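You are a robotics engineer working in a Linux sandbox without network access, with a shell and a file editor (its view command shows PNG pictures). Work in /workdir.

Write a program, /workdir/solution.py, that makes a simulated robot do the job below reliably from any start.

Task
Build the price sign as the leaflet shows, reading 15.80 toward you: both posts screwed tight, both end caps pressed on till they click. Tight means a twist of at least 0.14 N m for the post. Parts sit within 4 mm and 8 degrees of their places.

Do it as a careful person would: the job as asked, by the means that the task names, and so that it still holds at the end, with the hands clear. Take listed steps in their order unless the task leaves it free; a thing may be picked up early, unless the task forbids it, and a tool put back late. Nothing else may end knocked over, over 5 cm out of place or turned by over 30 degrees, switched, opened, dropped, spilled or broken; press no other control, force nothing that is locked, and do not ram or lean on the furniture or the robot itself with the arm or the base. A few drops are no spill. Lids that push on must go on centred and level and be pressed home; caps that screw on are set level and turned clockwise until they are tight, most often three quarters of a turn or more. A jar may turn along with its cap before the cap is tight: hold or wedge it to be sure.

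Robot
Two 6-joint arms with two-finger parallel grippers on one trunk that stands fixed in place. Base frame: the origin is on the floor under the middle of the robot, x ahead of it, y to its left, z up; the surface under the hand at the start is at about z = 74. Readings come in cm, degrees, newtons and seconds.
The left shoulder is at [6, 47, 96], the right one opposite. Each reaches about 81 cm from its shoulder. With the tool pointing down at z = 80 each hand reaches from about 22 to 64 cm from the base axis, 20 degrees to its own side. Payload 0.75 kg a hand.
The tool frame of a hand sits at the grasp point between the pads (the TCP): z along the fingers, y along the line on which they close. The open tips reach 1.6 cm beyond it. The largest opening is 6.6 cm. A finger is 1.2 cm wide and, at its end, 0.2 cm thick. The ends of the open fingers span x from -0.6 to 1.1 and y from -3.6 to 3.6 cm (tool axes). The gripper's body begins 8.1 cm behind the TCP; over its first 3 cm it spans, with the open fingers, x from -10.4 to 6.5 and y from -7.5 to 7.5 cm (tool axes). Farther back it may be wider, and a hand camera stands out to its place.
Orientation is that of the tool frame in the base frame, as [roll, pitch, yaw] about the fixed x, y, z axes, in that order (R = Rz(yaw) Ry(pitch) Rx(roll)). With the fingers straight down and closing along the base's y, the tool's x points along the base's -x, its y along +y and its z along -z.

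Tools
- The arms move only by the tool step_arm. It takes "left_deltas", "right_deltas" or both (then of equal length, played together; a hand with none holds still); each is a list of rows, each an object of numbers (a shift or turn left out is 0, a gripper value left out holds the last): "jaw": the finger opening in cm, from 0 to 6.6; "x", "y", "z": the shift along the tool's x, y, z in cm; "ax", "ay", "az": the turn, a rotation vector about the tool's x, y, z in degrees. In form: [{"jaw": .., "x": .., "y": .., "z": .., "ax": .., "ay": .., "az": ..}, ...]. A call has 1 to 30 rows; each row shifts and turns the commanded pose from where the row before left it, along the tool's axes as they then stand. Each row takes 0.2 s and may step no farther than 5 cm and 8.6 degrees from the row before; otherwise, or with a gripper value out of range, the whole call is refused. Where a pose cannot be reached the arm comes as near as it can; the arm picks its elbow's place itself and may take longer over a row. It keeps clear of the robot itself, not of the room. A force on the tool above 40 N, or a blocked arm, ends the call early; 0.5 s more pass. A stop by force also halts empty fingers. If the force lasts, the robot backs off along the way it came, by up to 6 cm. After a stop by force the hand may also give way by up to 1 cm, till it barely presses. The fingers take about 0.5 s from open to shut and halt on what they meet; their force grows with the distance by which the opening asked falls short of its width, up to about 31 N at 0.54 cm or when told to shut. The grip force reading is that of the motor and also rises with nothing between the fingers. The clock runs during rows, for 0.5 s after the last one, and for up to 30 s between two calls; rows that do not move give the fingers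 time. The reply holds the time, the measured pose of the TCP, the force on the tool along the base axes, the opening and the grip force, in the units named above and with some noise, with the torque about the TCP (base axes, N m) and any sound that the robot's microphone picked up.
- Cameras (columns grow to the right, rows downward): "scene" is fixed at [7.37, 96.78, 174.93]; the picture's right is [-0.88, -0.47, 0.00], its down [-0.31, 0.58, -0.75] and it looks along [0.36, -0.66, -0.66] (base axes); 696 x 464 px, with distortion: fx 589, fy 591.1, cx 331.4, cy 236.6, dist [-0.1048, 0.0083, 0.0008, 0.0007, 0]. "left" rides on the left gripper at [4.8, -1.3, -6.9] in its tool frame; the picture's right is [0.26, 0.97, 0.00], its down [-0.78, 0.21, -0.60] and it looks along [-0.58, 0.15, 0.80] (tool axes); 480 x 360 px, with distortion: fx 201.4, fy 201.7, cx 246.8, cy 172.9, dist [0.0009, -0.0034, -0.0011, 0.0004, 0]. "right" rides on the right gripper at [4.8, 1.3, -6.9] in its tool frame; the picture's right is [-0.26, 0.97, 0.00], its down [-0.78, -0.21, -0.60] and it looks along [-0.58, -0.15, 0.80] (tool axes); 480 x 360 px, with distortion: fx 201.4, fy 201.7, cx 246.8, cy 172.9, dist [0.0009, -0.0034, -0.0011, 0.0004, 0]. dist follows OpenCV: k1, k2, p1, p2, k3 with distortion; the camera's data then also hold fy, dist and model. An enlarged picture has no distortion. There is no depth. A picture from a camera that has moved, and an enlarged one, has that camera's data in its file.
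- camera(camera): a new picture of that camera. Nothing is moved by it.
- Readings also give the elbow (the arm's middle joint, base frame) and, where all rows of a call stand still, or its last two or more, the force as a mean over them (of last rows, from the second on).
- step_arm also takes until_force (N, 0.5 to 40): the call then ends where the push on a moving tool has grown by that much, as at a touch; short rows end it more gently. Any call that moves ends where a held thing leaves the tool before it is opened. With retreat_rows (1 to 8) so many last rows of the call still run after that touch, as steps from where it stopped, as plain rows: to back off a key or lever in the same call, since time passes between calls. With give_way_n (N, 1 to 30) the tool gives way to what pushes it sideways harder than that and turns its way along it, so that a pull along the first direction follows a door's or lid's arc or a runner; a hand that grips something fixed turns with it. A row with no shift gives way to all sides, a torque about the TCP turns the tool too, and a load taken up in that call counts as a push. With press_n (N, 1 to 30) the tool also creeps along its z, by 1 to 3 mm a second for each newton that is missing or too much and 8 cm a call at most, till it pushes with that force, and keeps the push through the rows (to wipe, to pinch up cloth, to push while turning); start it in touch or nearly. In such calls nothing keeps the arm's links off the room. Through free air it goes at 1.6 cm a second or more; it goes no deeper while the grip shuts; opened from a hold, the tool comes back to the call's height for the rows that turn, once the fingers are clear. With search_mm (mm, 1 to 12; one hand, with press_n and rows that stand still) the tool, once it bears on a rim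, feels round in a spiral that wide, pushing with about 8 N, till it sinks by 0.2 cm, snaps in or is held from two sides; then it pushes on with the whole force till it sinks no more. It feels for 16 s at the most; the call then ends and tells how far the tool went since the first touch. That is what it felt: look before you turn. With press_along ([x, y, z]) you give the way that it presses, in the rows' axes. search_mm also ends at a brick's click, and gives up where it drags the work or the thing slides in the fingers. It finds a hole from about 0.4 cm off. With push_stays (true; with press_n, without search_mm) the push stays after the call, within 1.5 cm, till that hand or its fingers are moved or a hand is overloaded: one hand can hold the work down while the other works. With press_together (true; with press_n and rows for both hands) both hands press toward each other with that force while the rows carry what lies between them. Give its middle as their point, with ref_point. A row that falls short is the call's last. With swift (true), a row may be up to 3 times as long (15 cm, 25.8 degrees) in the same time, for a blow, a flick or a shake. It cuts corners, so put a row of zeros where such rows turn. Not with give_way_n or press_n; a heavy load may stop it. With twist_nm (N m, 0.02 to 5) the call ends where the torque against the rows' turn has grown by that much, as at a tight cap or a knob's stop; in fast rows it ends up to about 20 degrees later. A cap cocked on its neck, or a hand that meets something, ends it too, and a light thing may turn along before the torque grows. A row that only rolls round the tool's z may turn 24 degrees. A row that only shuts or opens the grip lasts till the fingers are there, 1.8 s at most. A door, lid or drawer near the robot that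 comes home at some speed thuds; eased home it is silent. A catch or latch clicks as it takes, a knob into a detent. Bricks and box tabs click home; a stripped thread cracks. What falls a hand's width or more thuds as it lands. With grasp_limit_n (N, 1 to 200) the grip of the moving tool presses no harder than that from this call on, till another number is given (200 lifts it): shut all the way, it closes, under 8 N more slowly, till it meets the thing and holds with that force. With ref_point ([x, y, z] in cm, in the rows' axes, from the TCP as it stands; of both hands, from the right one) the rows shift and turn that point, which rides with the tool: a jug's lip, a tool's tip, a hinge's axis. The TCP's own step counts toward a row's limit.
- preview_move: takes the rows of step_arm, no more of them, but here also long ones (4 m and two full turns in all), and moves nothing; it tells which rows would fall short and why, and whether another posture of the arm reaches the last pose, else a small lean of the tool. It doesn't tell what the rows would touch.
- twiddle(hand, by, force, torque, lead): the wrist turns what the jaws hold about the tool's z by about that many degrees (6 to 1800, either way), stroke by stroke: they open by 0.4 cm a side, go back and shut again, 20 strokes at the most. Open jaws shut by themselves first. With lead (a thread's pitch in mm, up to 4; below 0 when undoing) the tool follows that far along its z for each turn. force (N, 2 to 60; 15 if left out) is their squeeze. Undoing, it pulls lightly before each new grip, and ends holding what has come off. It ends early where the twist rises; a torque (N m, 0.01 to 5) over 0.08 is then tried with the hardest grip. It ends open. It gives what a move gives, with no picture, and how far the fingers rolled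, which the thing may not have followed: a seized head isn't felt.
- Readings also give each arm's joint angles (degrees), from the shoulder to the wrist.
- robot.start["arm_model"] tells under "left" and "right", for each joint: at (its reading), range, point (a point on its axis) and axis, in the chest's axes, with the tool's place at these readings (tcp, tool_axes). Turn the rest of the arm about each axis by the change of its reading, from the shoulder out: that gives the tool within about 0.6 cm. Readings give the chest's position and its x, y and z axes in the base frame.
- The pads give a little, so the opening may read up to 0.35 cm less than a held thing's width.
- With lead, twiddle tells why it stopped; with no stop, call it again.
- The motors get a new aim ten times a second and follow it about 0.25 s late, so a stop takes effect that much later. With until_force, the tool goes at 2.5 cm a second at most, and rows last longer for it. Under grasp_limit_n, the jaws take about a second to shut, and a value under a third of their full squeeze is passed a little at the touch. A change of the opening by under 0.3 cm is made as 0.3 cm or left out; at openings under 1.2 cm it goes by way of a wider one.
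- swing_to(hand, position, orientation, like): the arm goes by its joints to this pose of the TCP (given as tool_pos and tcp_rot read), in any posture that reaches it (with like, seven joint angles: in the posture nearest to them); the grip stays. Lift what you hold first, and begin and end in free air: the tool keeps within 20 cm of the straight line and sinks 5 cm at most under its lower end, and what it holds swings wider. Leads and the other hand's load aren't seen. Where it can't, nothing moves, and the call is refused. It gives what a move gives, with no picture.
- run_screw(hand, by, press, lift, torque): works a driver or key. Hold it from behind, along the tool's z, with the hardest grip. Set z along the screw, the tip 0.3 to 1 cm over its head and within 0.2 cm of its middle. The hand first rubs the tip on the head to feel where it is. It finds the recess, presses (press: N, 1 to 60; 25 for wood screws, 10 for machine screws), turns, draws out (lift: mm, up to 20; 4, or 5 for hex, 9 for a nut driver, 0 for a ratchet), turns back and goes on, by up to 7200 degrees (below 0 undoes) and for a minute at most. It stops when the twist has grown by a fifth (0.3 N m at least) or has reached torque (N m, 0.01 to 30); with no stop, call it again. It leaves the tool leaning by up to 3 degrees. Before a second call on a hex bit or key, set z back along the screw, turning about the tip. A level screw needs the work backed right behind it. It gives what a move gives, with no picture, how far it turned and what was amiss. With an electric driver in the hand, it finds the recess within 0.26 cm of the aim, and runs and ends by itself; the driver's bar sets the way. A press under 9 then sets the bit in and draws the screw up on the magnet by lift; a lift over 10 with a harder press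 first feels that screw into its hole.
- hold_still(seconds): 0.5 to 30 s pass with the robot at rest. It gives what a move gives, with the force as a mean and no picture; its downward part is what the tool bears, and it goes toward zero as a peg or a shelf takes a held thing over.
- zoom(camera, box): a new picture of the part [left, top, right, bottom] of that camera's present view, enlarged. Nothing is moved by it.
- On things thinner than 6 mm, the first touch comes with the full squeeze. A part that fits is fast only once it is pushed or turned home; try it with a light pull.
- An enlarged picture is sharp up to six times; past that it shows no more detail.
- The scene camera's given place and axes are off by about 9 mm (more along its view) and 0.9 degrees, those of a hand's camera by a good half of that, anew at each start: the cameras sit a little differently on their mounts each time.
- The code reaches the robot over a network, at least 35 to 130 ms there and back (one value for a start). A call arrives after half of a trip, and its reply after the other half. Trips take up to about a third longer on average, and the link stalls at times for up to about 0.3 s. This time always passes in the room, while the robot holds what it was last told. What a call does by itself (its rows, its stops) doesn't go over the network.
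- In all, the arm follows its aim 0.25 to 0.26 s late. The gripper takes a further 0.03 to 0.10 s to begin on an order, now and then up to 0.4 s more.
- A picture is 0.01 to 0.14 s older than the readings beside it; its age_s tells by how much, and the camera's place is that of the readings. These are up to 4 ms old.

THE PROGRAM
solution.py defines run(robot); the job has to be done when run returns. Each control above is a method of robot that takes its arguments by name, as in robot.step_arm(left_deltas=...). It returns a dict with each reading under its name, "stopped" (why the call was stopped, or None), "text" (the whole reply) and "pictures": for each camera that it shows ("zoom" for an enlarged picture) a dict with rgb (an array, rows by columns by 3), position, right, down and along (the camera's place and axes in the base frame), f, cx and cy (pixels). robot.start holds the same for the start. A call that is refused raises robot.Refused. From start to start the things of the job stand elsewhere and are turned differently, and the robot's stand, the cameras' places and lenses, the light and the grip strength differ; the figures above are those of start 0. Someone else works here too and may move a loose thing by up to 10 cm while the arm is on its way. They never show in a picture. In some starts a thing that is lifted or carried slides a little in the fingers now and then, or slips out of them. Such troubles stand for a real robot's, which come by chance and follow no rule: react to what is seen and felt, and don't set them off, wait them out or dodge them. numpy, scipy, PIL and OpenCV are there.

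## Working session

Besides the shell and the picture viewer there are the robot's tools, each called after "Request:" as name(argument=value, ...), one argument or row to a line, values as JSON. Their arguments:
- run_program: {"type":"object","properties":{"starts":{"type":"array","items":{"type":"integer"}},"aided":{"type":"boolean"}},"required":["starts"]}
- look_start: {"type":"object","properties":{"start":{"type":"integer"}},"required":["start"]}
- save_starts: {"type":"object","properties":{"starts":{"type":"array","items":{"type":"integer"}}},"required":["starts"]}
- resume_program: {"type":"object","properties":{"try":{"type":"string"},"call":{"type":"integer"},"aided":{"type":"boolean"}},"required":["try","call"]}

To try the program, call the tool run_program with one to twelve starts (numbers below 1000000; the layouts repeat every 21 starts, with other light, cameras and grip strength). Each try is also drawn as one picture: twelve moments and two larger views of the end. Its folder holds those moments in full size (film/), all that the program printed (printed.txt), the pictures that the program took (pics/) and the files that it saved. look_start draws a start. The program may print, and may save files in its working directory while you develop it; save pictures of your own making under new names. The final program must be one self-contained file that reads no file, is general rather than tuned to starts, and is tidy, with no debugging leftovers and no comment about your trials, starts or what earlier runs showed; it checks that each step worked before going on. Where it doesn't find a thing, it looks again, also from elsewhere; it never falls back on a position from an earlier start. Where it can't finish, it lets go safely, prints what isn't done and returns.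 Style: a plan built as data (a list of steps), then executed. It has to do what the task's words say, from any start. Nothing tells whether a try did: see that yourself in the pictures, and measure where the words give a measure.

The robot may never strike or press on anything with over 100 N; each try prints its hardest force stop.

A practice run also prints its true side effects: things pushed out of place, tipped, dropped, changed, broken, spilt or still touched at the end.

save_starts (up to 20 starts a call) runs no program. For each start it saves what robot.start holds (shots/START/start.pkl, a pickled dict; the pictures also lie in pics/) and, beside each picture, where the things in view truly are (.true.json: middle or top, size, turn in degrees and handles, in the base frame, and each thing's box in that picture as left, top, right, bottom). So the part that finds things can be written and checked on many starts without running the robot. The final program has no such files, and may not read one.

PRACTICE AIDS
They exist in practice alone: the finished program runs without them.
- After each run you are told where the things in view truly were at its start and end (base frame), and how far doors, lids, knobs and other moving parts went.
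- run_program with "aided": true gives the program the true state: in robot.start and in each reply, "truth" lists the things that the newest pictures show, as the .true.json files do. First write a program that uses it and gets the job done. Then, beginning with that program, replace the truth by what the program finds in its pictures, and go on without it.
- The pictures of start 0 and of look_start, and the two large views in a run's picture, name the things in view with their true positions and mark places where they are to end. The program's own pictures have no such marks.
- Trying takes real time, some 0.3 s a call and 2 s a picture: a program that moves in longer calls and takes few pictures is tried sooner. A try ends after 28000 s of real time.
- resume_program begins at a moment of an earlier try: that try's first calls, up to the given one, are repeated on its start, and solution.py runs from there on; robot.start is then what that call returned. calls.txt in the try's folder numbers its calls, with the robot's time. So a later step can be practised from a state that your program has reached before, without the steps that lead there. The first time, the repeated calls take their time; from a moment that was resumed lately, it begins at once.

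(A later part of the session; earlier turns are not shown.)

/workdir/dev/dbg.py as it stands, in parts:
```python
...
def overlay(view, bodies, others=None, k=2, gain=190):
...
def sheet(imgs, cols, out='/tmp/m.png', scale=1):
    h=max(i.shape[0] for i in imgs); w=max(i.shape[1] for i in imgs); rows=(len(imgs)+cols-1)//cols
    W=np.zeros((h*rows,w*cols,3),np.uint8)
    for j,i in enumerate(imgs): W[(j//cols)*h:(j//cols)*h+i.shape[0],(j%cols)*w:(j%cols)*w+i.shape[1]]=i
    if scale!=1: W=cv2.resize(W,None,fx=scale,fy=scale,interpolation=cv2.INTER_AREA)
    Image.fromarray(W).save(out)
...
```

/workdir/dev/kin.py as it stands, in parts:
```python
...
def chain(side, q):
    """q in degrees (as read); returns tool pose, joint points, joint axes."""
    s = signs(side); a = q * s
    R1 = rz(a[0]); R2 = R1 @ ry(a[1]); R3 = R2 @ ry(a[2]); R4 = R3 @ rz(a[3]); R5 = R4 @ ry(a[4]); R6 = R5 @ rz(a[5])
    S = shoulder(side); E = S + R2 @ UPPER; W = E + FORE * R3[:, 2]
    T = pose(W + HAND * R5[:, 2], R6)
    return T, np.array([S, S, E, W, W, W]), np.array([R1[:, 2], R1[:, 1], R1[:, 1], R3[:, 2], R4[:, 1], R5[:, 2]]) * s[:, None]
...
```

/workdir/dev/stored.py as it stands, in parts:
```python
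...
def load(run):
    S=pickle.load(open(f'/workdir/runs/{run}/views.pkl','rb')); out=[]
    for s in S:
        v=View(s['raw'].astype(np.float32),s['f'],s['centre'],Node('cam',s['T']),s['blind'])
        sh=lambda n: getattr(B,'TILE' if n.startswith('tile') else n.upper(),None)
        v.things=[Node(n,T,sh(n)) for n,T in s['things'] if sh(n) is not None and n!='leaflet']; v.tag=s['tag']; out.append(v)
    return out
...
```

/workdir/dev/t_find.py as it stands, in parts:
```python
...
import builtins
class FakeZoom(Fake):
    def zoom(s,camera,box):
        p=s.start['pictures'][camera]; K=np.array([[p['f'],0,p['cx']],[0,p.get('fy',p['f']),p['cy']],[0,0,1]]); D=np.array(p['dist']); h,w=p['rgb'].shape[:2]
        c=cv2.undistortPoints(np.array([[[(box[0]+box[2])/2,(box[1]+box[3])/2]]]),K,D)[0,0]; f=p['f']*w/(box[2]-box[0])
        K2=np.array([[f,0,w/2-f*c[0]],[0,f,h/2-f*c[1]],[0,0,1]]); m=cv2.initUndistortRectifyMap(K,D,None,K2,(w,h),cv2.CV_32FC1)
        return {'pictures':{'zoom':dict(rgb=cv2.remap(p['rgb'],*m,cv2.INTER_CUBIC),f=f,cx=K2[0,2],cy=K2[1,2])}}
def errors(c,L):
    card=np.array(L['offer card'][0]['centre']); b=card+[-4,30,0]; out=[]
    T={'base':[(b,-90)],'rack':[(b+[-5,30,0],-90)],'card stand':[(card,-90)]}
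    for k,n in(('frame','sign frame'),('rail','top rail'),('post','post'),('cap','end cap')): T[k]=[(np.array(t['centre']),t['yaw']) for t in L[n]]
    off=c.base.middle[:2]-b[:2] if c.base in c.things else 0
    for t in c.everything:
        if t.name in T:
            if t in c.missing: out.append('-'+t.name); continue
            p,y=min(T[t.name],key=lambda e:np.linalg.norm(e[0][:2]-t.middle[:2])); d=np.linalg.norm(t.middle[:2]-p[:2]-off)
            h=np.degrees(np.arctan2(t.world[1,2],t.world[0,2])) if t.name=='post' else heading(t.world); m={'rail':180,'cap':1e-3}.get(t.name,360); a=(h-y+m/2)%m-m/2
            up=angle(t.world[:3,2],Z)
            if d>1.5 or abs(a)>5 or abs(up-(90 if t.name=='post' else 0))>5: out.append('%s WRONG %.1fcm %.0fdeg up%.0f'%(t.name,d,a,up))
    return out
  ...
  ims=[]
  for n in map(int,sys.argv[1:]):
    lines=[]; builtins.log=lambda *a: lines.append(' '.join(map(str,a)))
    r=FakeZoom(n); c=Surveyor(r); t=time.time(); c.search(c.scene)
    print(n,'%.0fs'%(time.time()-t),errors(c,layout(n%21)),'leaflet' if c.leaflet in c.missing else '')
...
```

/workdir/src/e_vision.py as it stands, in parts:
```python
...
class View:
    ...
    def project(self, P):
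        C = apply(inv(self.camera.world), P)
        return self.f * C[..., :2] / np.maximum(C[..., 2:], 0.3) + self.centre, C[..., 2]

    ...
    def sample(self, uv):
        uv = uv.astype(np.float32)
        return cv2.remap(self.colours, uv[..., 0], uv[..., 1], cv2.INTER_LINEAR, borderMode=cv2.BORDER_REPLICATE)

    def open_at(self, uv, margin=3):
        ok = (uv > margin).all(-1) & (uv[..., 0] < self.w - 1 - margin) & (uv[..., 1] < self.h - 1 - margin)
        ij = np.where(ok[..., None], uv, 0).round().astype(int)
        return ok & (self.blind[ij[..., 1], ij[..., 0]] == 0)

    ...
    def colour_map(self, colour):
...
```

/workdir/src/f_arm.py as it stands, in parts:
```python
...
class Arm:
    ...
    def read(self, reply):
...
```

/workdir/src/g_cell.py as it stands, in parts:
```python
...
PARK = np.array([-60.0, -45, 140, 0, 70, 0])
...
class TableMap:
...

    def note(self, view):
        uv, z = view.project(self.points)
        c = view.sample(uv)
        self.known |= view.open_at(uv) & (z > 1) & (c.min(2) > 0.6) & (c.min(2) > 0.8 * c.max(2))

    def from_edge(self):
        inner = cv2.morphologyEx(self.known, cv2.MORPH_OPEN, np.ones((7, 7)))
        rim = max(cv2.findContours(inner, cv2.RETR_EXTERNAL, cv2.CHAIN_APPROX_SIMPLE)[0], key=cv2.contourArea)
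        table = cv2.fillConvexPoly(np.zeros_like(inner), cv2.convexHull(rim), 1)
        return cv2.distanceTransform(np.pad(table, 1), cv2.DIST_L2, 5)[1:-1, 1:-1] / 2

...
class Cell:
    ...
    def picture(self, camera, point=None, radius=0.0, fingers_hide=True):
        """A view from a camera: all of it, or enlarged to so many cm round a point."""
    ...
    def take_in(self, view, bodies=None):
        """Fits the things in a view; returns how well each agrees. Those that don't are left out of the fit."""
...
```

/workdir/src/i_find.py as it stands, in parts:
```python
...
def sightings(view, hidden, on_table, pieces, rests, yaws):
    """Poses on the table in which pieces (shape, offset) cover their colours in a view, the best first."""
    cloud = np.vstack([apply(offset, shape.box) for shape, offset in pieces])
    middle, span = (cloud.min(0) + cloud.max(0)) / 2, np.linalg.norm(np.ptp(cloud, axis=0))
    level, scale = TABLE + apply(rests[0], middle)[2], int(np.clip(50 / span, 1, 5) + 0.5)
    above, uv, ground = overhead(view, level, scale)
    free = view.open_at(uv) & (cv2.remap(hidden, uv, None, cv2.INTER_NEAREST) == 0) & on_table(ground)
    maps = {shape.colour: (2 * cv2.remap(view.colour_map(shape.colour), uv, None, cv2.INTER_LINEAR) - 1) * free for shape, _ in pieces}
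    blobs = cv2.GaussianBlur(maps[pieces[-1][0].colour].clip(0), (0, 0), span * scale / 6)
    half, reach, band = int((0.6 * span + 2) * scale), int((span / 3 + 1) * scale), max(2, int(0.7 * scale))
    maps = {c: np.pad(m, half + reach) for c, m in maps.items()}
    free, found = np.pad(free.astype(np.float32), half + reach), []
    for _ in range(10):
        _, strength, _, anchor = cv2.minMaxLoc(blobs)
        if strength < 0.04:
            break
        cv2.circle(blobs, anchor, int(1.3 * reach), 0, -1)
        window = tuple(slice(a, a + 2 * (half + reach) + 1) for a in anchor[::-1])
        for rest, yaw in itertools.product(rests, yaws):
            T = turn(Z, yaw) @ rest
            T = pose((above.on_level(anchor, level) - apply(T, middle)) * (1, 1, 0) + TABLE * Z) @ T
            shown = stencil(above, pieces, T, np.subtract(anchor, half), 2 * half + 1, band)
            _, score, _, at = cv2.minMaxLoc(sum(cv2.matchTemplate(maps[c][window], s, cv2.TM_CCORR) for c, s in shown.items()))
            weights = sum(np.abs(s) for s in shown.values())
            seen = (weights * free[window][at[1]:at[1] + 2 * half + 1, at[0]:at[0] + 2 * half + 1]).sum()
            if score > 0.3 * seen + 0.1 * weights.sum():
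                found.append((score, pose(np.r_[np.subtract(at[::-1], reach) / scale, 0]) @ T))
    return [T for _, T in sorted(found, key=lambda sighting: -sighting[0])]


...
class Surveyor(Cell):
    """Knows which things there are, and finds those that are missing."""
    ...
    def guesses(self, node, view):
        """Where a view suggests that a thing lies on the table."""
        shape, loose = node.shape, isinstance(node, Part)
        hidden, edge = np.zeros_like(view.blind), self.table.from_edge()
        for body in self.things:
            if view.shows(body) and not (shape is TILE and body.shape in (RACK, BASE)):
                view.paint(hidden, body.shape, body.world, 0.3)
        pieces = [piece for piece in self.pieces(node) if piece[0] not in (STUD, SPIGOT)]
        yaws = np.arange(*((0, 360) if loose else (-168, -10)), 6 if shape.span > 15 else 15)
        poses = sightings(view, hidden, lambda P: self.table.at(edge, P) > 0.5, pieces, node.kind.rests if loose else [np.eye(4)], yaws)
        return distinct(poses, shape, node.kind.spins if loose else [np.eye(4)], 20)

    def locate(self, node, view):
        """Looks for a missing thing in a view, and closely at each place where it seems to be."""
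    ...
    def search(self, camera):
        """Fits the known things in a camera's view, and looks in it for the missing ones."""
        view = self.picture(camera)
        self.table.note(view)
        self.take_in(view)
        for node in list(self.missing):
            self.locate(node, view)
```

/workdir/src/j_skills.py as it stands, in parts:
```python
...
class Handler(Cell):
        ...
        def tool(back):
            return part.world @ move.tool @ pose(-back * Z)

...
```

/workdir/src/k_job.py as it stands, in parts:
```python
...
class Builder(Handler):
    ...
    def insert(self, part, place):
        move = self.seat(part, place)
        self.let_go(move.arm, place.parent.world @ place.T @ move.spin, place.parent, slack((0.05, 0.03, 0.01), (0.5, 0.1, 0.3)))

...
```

```bash
cd /workdir
python3 - <<'E'
s=open('/workdir/dev/t_find.py').read()
a=s.index('class FakeZoom'); b=s.index('def errors')
s=s[:a]+'''class FakeZoom:
    def __init__(s,n):
        d=pickle.load(open(f'/workdir/runs/033_start{n}/data.pkl','rb')); s.start=dict(d['start']); s.start.update({k:v for k,v in d['parked'].items() if k.startswith(('left','right'))})
        s.hands=d['start']; s.n=0; F=s.full=d['full']; s.lens=d['start']['pictures']['scene']; k=3.5; h,w=F['rgb'].shape[:2]
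        s.K=np.array([[F['f']*k,0,(F['cx']+.5)*k-.5],[0,F['f']*k,(F['cy']+.5)*k-.5],[0,0,1]]); big=cv2.resize(F['rgb'],None,fx=k,fy=k,interpolation=cv2.INTER_CUBIC).astype(np.float32); ref=big.copy()
        for z in d['zooms']:
            H=s.K@np.linalg.inv(np.array([[z['f'],0,z['cx']],[0,z['f'],z['cy']],[0,0,1]])); size=big.shape[1::-1]
            im=cv2.warpPerspective(z['rgb'].astype(np.float32),H,size,flags=cv2.INTER_CUBIC); m=cv2.erode(cv2.warpPerspective(np.ones((h,w),np.uint8),H,size),np.ones((9,9)))>0
            qs=np.linspace(0,100,21)
            for ch in range(3): big[...,ch][m]=np.interp(im[...,ch][m],np.percentile(im[...,ch][m],qs)+qs*1e-4,np.percentile(ref[...,ch][m],qs))
        s.big=big.clip(0,255).astype(np.uint8)
    def zoom(s,camera,box):
        if box[2]-box[0]>690: return {'pictures':{'zoom':s.full}}
        p=s.lens; K=np.array([[p['f'],0,p['cx']],[0,p.get('fy',p['f']),p['cy']],[0,0,1]]); D=np.array(p['dist']); h,w=p['rgb'].shape[:2]
        c=cv2.undistortPoints(np.array([[[(box[0]+box[2])/2,(box[1]+box[3])/2]]]),K,D)[0,0]; f=min(p['f']*w/(box[2]-box[0])*0.95,s.K[0,0])
        K2=np.array([[f,0,w/2-f*c[0]],[0,f,h/2-f*c[1]],[0,0,1]])
        return {'pictures':{'zoom':dict(rgb=cv2.warpPerspective(s.big,K2@np.linalg.inv(s.K),(w,h),flags=cv2.INTER_CUBIC),f=f,cx=K2[0,2],cy=K2[1,2])}}
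ALL=[21,22,23,24,25,28,29,32,33,36,37,38]
'''+s[b:]
s=s.replace("for n in map(int,sys.argv[1:]):","for n in list(map(int,sys.argv[1:])) or ALL:")
open('/workdir/dev/t_find.py','w').write(s)
E
(timeout 570 python3 dev/t_find.py 21 22 23 24 25 28 > /tmp/a.txt 2>&1 &  timeout 570 python3 dev/t_find.py 29 32 33 36 37 38 > /tmp/b.txt 2>&1; wait); cat /tmp/a.txt /tmp/b.txt; V=1 python3 dev/t_find.py 21 | cut -c1-200
```

```text
21 13s ['post WRONG 0.5cm -90deg up90', 'cap WRONG 0.8cm 0deg up180'] 
22 12s ['-rail'] 
23 9s ['card stand WRONG 7.6cm -1deg up0', 'frame WRONG 0.7cm 179deg up0', '-rail', 'cap WRONG 0.4cm 0deg up180', 'cap WRONG 0.5cm -0deg up180'] 
24 11s ['cap WRONG 0.5cm -0deg up180'] 
25 14s ['-card stand', '-rail', 'post WRONG 19.8cm 126deg up90', 'post WRONG 16.7cm 31deg up90', '-cap', '-cap'] 
28 11s ['-card stand', '-frame', '-cap', '-cap'] 
29 15s ['-card stand', 'frame WRONG 0.2cm -180deg up0', 'cap WRONG 0.4cm 0deg up180'] 
32 13s ['-card stand', 'cap WRONG 0.3cm 0deg up180', 'cap WRONG 0.5cm -0deg up180'] 
33 12s ['-card stand', 'frame WRONG 0.2cm -180deg up0', 'post WRONG 65.8cm -1deg up90', 'cap WRONG 62.1cm -0deg up90'] leaflet
36 12s ['-card stand', '-frame', '-post', 'cap WRONG 28.4cm 0deg up90', '-cap'] 
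37 13s ['-card stand', 'post WRONG 38.8cm -148deg up90', 'cap WRONG 0.2cm 0deg up90'] 
38 10s ['-card stand', '-frame', 'post WRONG 30.0cm -40deg up90'] leaflet
21 9s ['post WRONG 0.5cm -90deg up90', 'cap WRONG 0.8cm 0deg up180'] 
   locate rack scene [54.47 35.06 74.85] -91.0 [0.9  0.89 0.89 0.89]
   locate leaflet scene [80.71 34.41 87.15] -88.0 [0.95 0.95 0.94 0.96 0.96 0.96 0.97 0.26 0.96 0.94]
   locate card stand scene [ 96.24 -14.78  75.  ] -109.0 [0.   0.   0.01 0.   0.   0.01 0.   0.01 0.01 0.01]
   locate card stand scene [ 62.52 -24.99  75.  ] -91.0 [0.81 0.11 0.11 0.8  0.12]
   locate frame scene [ 48.16 -29.1   79.55] -87.0 [0.49 0.84 0.56 0.3  0.2  0.73 0.51 0.26 0.75 0.86]
   locate rail scene [ 55.43 -28.97  75.4 ] 83.0 [0.97 0.43 0.27 0.3  0.29 0.29 0.26 0.52 0.98 0.55]
   locate base scene [59.07  4.94 74.7 ] -91.0 [0.79 0.78 0.62 0.8  0.8  0.81 0.8  0.81 0.8  0.82]
   locate post scene [ 68.4  -23.    75.25] 16.0 [0.98 0.96 0.92 0.59 0.71 0.7  0.77 0.55 0.98 0.94]
   locate post scene [43.19 11.9  75.25] 78.0 [0.67 0.97 0.97 0.68 0.68 0.61 0.98 0.98]
   locate cap scene [37.68  9.04 75.1 ] 60.0 [1.   1.   1.   0.84 0.41 0.71 0.28 0.31 1.   1.  ]
   locate cap scene [ 38.58 -12.62  75.1 ] -58.0 [1.   1.   0.96 1.   0.35 0.54 0.5  0.44 1.   1.  ]
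```

```bash
cd /workdir; rm -f /tmp/m.png; V=1 python3 dev/t_find.py 22 25 28 33 36 38 | grep -E "^[0-9]|stand|frame|rail|leaflet" | cut -c1-130
```

```text
22 10s ['-rail'] 
   locate leaflet scene [77.77 47.18 87.15] -90.0 [0.88 0.89 0.89 0.88 0.89 0.86 0.86 0.11 0.88 0.88]
   locate card stand scene [ 67.29 -20.82  75.  ] -93.0 [0.83 0.64 0.83 0.22 0.85 0.83]
   locate frame scene [ 47.35 -20.65  79.55] -68.0 [0.85 0.89 0.91 0.85]
25 12s ['-card stand', '-rail', 'post WRONG 19.8cm 126deg up90', 'post WRONG 16.7cm 31deg up90', '-cap', '-cap'] 
   locate leaflet scene [69.21 48.08 87.15] -102.0 [0.97 0.97 0.97 0.97 0.96 0.95 0.07 0.96 0.97 0.97]
   locate card stand scene [ 93.22 -13.24  75.  ] -114.0 [0.   0.   0.   0.   0.01 0.   0.   0.   0.01 0.  ]
   locate card stand scene [ 93.14 -24.72  75.  ] -110.0 [0.   0.01 0.01 0.01]
   locate card stand scene [102.84 -10.    75.  ] -27.0 [0. 0. 0. 0. 0.]
   locate frame scene [43.73 -9.42 79.55] -6.0 [0.99 0.76 0.44 1.   0.4  0.41 0.99 0.33 0.97 0.97]
28 9s ['-card stand', '-frame', '-cap', '-cap'] 
   locate leaflet scene [80.33 47.78 87.15] -85.0 [0.9  0.89 0.91 0.89 0.9  0.88 0.9  0.94 0.91 0.9 ]
   locate card stand scene [108.6   7.1  75. ] -34.0 [0.   0.   0.   0.29]
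   locate card stand scene [100.66  57.04  75.  ] -90.0 [0.04 0.02 0.04 0.02]
   locate card stand scene [92.48 61.23 75.  ] -19.0 [0.22 0.22]
   locate rail scene [ 58.27 -27.27  75.4 ] 97.0 [0.85 0.53 0.45 0.46 0.36 0.31 0.43 0.83 0.37]
33 11s ['-card stand', 'frame WRONG 0.2cm -180deg up0', 'post WRONG 65.8cm -1deg up90', 'cap WRONG 62.1cm -0deg up90'] leaflet
   locate card stand scene [104.01  62.76  75.  ] -109.0 [0.13 0.21 0.25 0.15]
   locate frame scene [ 53.07 -24.54  79.55] 90.0 [0.99 0.96 0.9  0.98]
   locate rail scene [ 61.65 -22.48  75.4 ] 105.0 [0.98 0.2  0.44 0.39 0.55 0.27 0.38 0.95 0.48]
36 12s ['-card stand', '-frame', '-post', 'cap WRONG 28.4cm 0deg up90', '-cap'] 
   locate leaflet scene [70.59 54.38 87.15] -77.0 [0.99 0.99 0.99 0.99 0.97 0.98 0.56 0.27 0.97 0.99]
   locate card stand scene [91.63  4.93 75.  ] -122.0 [0.01 0.01 0.   0.01 0.   0.   0.   0.02 0.01]
   locate card stand scene [92.61 19.94 75.  ] -149.0 [0. 0.]
   locate card stand scene [103.87  21.25  75.  ] -12.0 [0.01 0.01]
   locate frame scene [ 47.08 -21.19  79.55] -91.0 [0.22 0.22 0.26 0.22 0.27 0.27 0.29 0.23 0.19 0.27]
   locate rail scene [ 47.2  -20.71  75.4 ] 88.0 [0.4  0.3  0.32 0.49 0.42 0.74 0.39 0.72 0.74 0.74]
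38 10s ['-card stand', '-frame', 'post WRONG 30.0cm -40deg up90'] leaflet
   locate leaflet scene [66.55 46.28 87.15] -78.0 [0.13 0.11 0.16 0.14 0.28]
   locate card stand scene [83.55 74.52 75.  ] 180.0 [0.   0.18 0.   0.14 0.01]
   locate rail scene [ 56.79 -35.42  75.4 ] 83.0 [0.98 0.38 0.52 0.42 0.53 0.42 0.52 0.98 0.98 0.98]
```

View /tmp/m.png

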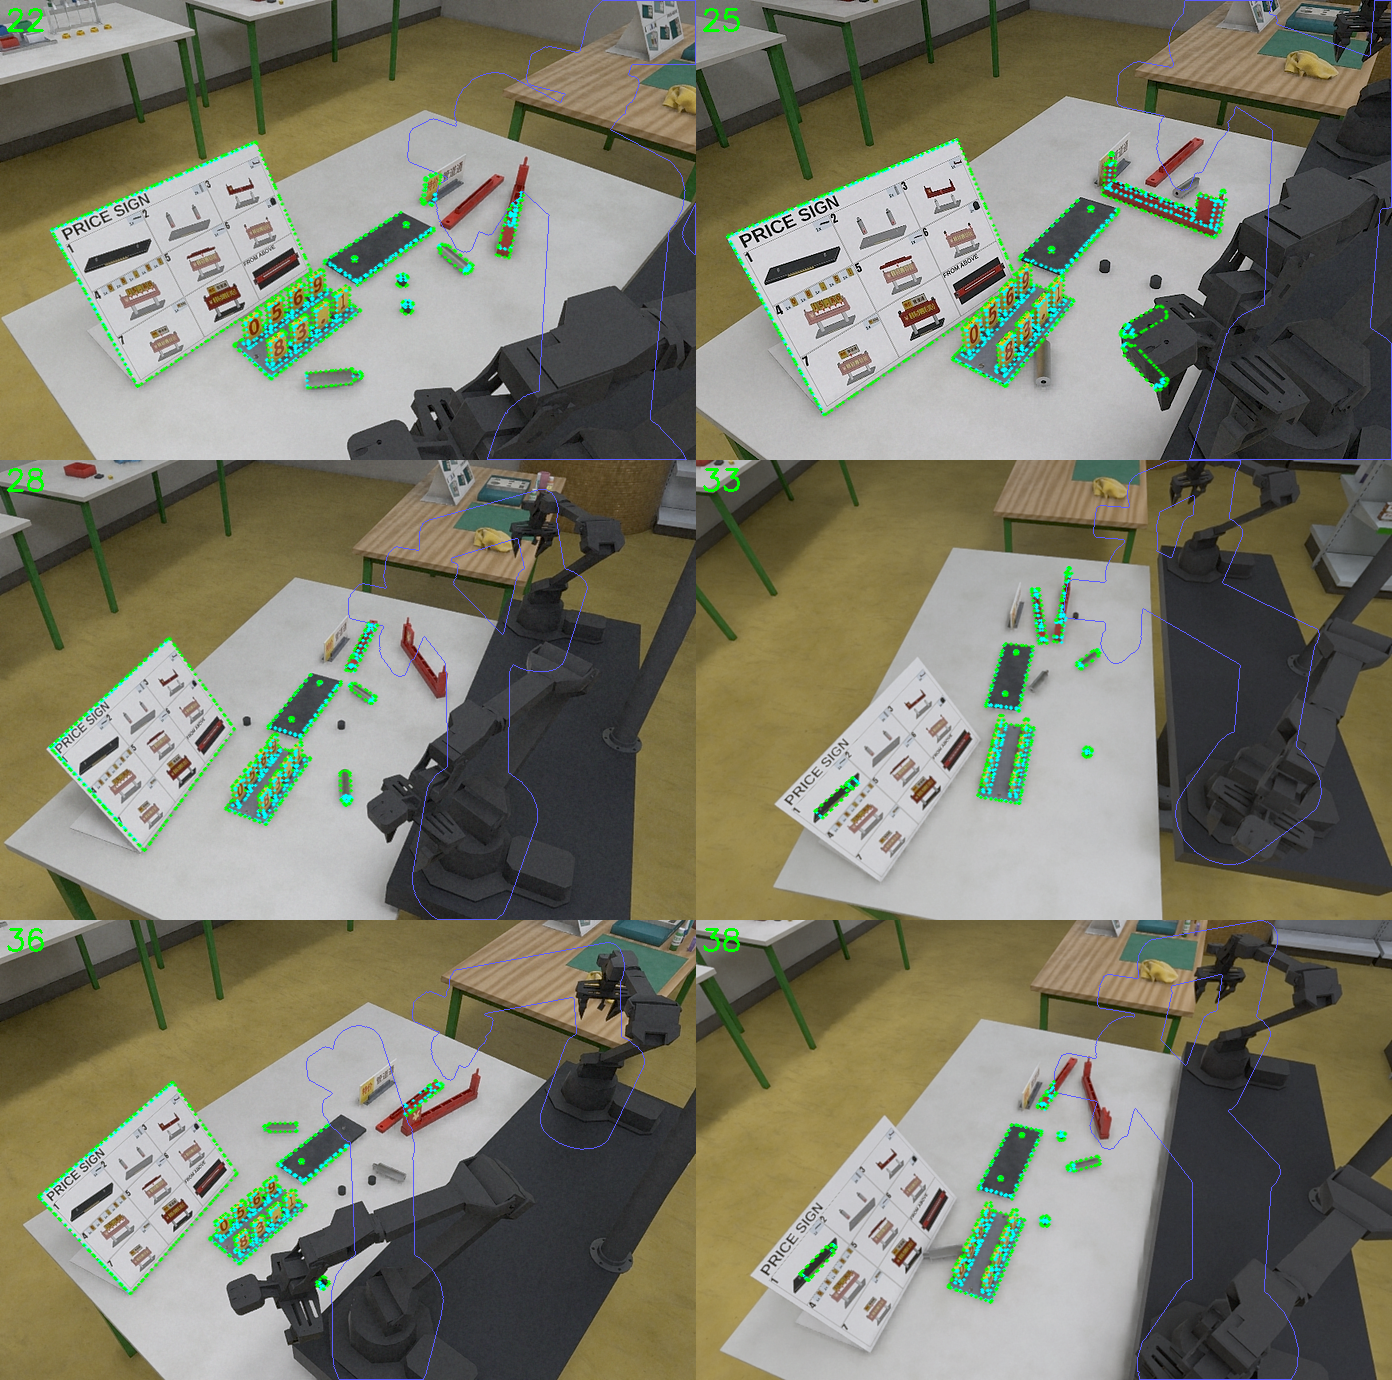

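```bash
cd /workdir; python3 - <<'E'
def sub(f,a,b):
    s=open(f).read(); assert a in s,(f,a); open(f,'w').write(s.replace(a,b,1))
sub('dev/t_find.py',"r=FakeZoom(n); c=Surveyor(r); t=time.time();","r=FakeZoom(n); c=Surveyor(r); [put_at(a,PARK) for a in c.arms]; t=time.time();")
sub('dev/t_find.py',"ALL=[","""def put_at(a,q,jaw=6.6):
    T=a.chain.tool(q); a.read({a.side+'_tcp_rot':Rotation.from_matrix(T[:3,:3]).as_euler('xyz',degrees=True),a.side+'_tool_pos':T[:3,3],a.side+'_joint angles':np.insert(q,2,0),a.side+'_gripper_width':jaw,a.side+'_ft_force':[0,0,0]})
ALL=[""")
sub('src/g_cell.py',"""    def note(self, view):
        uv, z = view.project(self.points)
        c = view.sample(uv)
        self.known |= view.open_at(uv) & (z > 1) & (c.min(2) > 0.6) & (c.min(2) > 0.8 * c.max(2))
""","""    def note(self, view, hidden):
        uv = view.project(self.points)[0].astype(np.float32)
        c = view.sample(uv)
        self.known |= view.open_at(uv) & (c.min(2) > 0.6) & (c.min(2) > 0.8 * c.max(2))
        self.known &= cv2.remap(hidden, uv, None, cv2.INTER_NEAREST) == 0
""")
sub('src/i_find.py',"""        hidden, edge = np.zeros_like(view.blind), self.table.from_edge()
""","""        hidden = np.zeros_like(view.blind)
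""")
sub('src/i_find.py',"""        pieces = [piece for piece""","""        if view.camera is self.scene:
            self.table.note(view, cv2.dilate(hidden, np.ones((5, 5))))
        edge = self.table.from_edge()
        pieces = [piece for piece""")
sub('src/i_find.py',"""        self.table.note(view)
        self.take_in(view)
        for node in list(self.missing):
            self.locate(node, view)
""","""        self.take_in(view)
        for node in list(self.missing):
            if node.shape.span > 12 or self.missing[0].shape.span < 12:
                self.locate(node, view)
""")
sub('src/i_find.py',"cv2.GaussianBlur(maps[pieces[-1][0].colour].clip(0),","cv2.GaussianBlur(sum(m.clip(0) for c, m in maps.items() if c != 'white'),")
E
cat > /tmp/t.py <<'E'
import sys; sys.path.insert(0,'/workdir/dev')
from t_find import *
ims=[]
for n in (33,38,25):
    r=FakeZoom(n); c=Surveyor(r); v=c.picture(c.scene); m=v.colour_map('printed'); v.raw=v.raw*np.dstack([1-0.4*m,1-.4*m,1+0*m]); ims.append(overlay(v,[],k=1)[150:,:400])
sheet(ims,3)
E
rm -f /tmp/m.png; python3 /tmp/t.py
```

```text
(no output)
```

View /tmp/m.png

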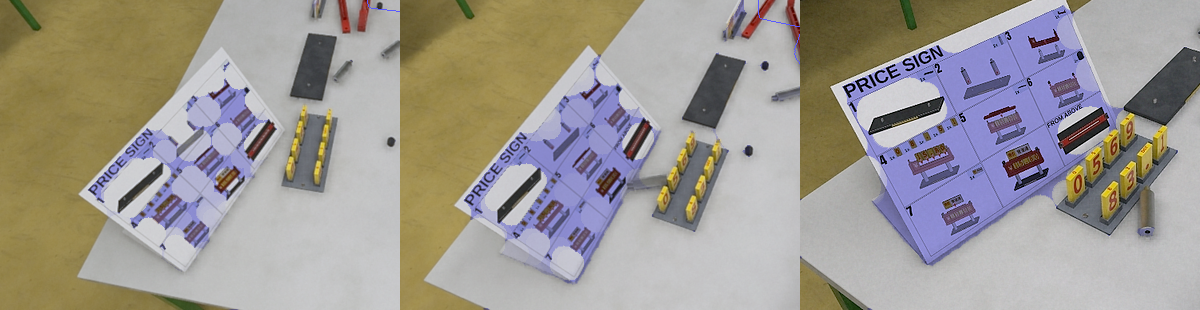

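```bash
cd /workdir; sed -i 's|int(self.f / 100) . 1|int(self.f / 45) \| 1|; s|int(self.f / 18) . 1|int(self.f / 13) \| 1|' src/e_vision.py; grep -n "self.f / " src/e_vision.py | head -4; cat > dev/find_all.sh <<'E'
cd /workdir; (V=1 timeout 570 python3 dev/t_find.py 21 22 23 24 25 28 > /tmp/a.txt 2>&1 &  V=1 timeout 570 python3 dev/t_find.py 29 32 33 36 37 38 > /tmp/b.txt 2>&1; wait); cat /tmp/a.txt /tmp/b.txt > /tmp/ab.txt; grep -v "^ " /tmp/ab.txt
E
sh dev/find_all.sh; grep -E "leaflet|stand" /tmp/ab.txt | cut -c1-130
```

```text
81:                    cv2.polylines(mask, [outline], True, 255, int(2 * grow * self.f / max(z.mean(), 6)) + 2, cv2.LINE_8, 3)
87:            paper = cv2.morphologyEx(grey, cv2.MORPH_CLOSE, np.ones((int(self.f / 45) | 1,) * 2))
89:            return cv2.morphologyEx(ink, cv2.MORPH_CLOSE, cv2.getStructuringElement(cv2.MORPH_ELLIPSE, (int(self.f / 13) | 1,) * 2))
21 15s ['post WRONG 0.5cm -90deg up90'] 
22 13s ['rail WRONG 11.6cm 17deg up0'] 
23 13s ['cap WRONG 0.4cm -0deg up180'] 
24 12s ['post WRONG 58.2cm -7deg up90'] 
25 9s ['-card stand', '-post', '-post', '-cap', '-cap'] 
28 11s [] 
29 11s ['frame WRONG 0.2cm 180deg up0', 'post WRONG 1.6cm -180deg up90', 'cap WRONG 0.4cm -0deg up180'] 
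32 12s ['cap WRONG 0.2cm 0deg up180'] 
33 13s ['frame WRONG 0.3cm -180deg up0'] 
36 11s ['cap WRONG 0.5cm 0deg up90', 'cap WRONG 0.5cm -0deg up180'] 
37 15s ['-post', 'cap WRONG 0.2cm 0deg up90', 'cap WRONG 0.8cm 0deg up180'] 
38 14s ['post WRONG 1.5cm -91deg up90'] 
   locate leaflet scene [80.68 34.42 87.15] -88.0 [0.94 0.96 0.96 0.96 0.96 0.96 0.96 0.96 0.96 0.96]
   locate card stand scene [60.14 11.05 75.  ] -91.0 [0.03 0.02 0.03 0.06 0.04 0.01 0.02 0.23 0.18]
   locate card stand scene [60.48 -1.79 75.  ] -86.0 [0.08 0.12 0.07 0.08 0.12 0.08]
   locate card stand scene [ 62.53 -25.06  75.  ] -91.0 [0.8  0.17 0.1  0.11 0.81 0.81 0.81]
   locate leaflet scene [77.76 47.17 87.15] -90.0 [0.91 0.91 0.9  0.31 0.89 0.12 0.91 0.91 0.91 0.9 ]
   locate card stand scene [ 67.5 -20.7  75. ] -91.0 [0.78 0.78 0.29 0.78 0.04 0.16 0.78 0.77]
   locate leaflet scene [76.04 53.74 87.15] -82.0 [0.99 0.97 0.34 0.95 0.36 0.99 0.99 0.97 0.97 0.96]
   locate card stand scene [ 66.63 -21.01  75.  ] -91.0 [0.8  0.79 0.8  0.79]
   locate leaflet scene [80.03 27.95 87.15] -81.0 [0.96 0.95 0.94 0.97 0.97 0.97 0.97 0.62 0.97 0.97]
   locate card stand scene [60.77  3.04 75.  ] -90.0 [0.05 0.08 0.03 0.02 0.03 0.22 0.03]
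   locate card stand scene [ 63.82 -32.95  75.  ] -90.0 [0.79 0.79]
25 9s ['-card stand', '-post', '-post', '-cap', '-cap'] 
   locate leaflet scene [69.19 48.08 87.15] -102.0 [0.95 0.93 0.94 0.95 0.54 0.94 0.96 0.06 0.93 0.94]
   locate card stand scene [59.95  2.28 75.  ] -89.0 [0.03 0.08 0.06 0.07]
   locate card stand scene [60.77 16.33 75.  ] -70.0 [0.03 0.04 0.03 0.04 0.05 0.02 0.03 0.05 0.  ]
   locate card stand scene [45.62 46.26 75.  ] -155.0 [0.08 0.18 0.08 0.2  0.19]
   locate leaflet scene [80.35 47.8  87.15] -85.0 [0.91 0.92 0.94 0.94 0.25 0.9  0.21 0.69 0.92 0.92]
   locate card stand scene [ 65.41 -21.8   75.  ] -90.0 [0.88 0.88 0.4  0.88 0.88]
   locate leaflet scene [80.97 50.53 87.15] -107.0 [0.98 0.98 0.98 0.97 0.98 0.99 0.99 0.12 0.99 0.99]
   locate card stand scene [62.44  3.41 75.  ] -90.0 [0.06 0.04 0.33 0.06 0.08 0.08 0.2  0.17]
   locate card stand scene [67.3 16.4 75. ] -90.0 [0.09 0.03 0.09 0.01 0.22 0.22]
   locate card stand scene [ 69.53 -19.87  75.  ] -90.0 [0.8  0.79]
   locate leaflet scene [81.58 42.08 87.15] -95.0 [0.94 0.96 0.11 0.95 0.94 0.93 0.12 0.93 0.96 0.95]
   locate card stand scene [66.84  3.17 75.  ] -88.0 [0.05 0.06 0.11 0.16 0.09]
   locate card stand scene [66.51 16.18 75.  ] -89.0 [0.03 0.09 0.03 0.13 0.13 0.24 0.23]
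   locate card stand scene [ 68.95 -20.    75.  ] -89.0 [0.78 0.77]
   locate leaflet scene [82.17 51.91 87.15] -107.0 [0.97 0.95 0.98 0.17 0.13 0.97 0.98 0.13 0.97 0.95]
   locate card stand scene [62.44  2.12 75.  ] -89.0 [0.21 0.22 0.21 0.21]
   locate card stand scene [68.27 14.82 75.  ] -89.0 [0.06 0.2  0.17 0.09 0.19 0.23 0.24 0.25]
   locate card stand scene [ 69.74 -21.35  75.  ] -89.0 [0.75 0.75]
   locate leaflet scene [70.55 54.44 87.15] -77.0 [0.99 0.98 0.19 0.12 1.   0.03 0.25 0.99 0.99 0.99]
   locate card stand scene [ 59.46 -20.21  75.  ] -90.0 [0.79 0.78 0.57 0.78 0.78]
   locate leaflet scene [85.01 34.79 87.15] -93.0 [0.98 0.99 0.99 0.98 0.99 0.99 0.98 0.98 0.97 0.99]
   locate card stand scene [62.04 -2.11 75.  ] -90.0 [0.03 0.07 0.08 0.1  0.12 0.13]
   locate card stand scene [ 63.67 -12.1   75.  ] -91.0 [0.16 0.14]
   locate card stand scene [ 64.51 -35.11  75.  ] -90.0 [0.74 0.75]
   locate leaflet scene [76.9  43.38 87.15] -90.0 [0.97 0.97 0.07 0.95 0.97 0.07 0.1  0.97 0.97 0.97]
   locate card stand scene [56.7  -2.42 75.  ] -91.0 [0.09 0.33 0.05 0.05 0.08 0.28 0.33 0.32]
   locate card stand scene [61.84 10.32 75.  ] -90.0 [0.04 0.11 0.1  0.18 0.18]
   locate card stand scene [ 63.65 -25.86  75.  ] -90.0 [0.83 0.19 0.82 0.82]
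```

```bash
cd /workdir; wc -l src/*.py dev/*.py
```

```text
   104 src/a_geometry.py
   171 src/b_shapes.py
    91 src/c_kinematics.py
   127 src/d_belief.py
   232 src/e_vision.py
   166 src/f_arm.py
   187 src/g_cell.py
   172 src/h_grasps.py
   161 src/i_find.py
   239 src/j_skills.py
   169 src/k_job.py
    72 dev/arm0.py
    88 dev/dbg.py
    24 dev/draw.py
    35 dev/drive.py
    55 dev/exp.py
     4 dev/fake.py
    67 dev/kin.py
    15 dev/layouts.py
    22 dev/models.py
    12 dev/mont.py
     9 dev/plot.py
    18 dev/sol_stage.py
    24 dev/stored.py
    47 dev/t_cal.py
    29 dev/t_cal2.py
    30 dev/t_dims.py
     7 dev/t_f.py
    45 dev/t_find.py
    15 dev/t_find0.py
    20 dev/t_fk.py
    15 dev/t_fric.py
    18 dev/t_g.py
    35 dev/t_geo.py
    30 dev/t_lag.py
    19 dev/t_lag2.py
    30 dev/t_plan.py
    15 dev/t_pull.py
    60 dev/t_tip.py
    18 dev/t_tip2.py
    40 dev/t_tip3.py
    12 dev/t_tip4.py
   336 dev/vis.py
  3085 total
```

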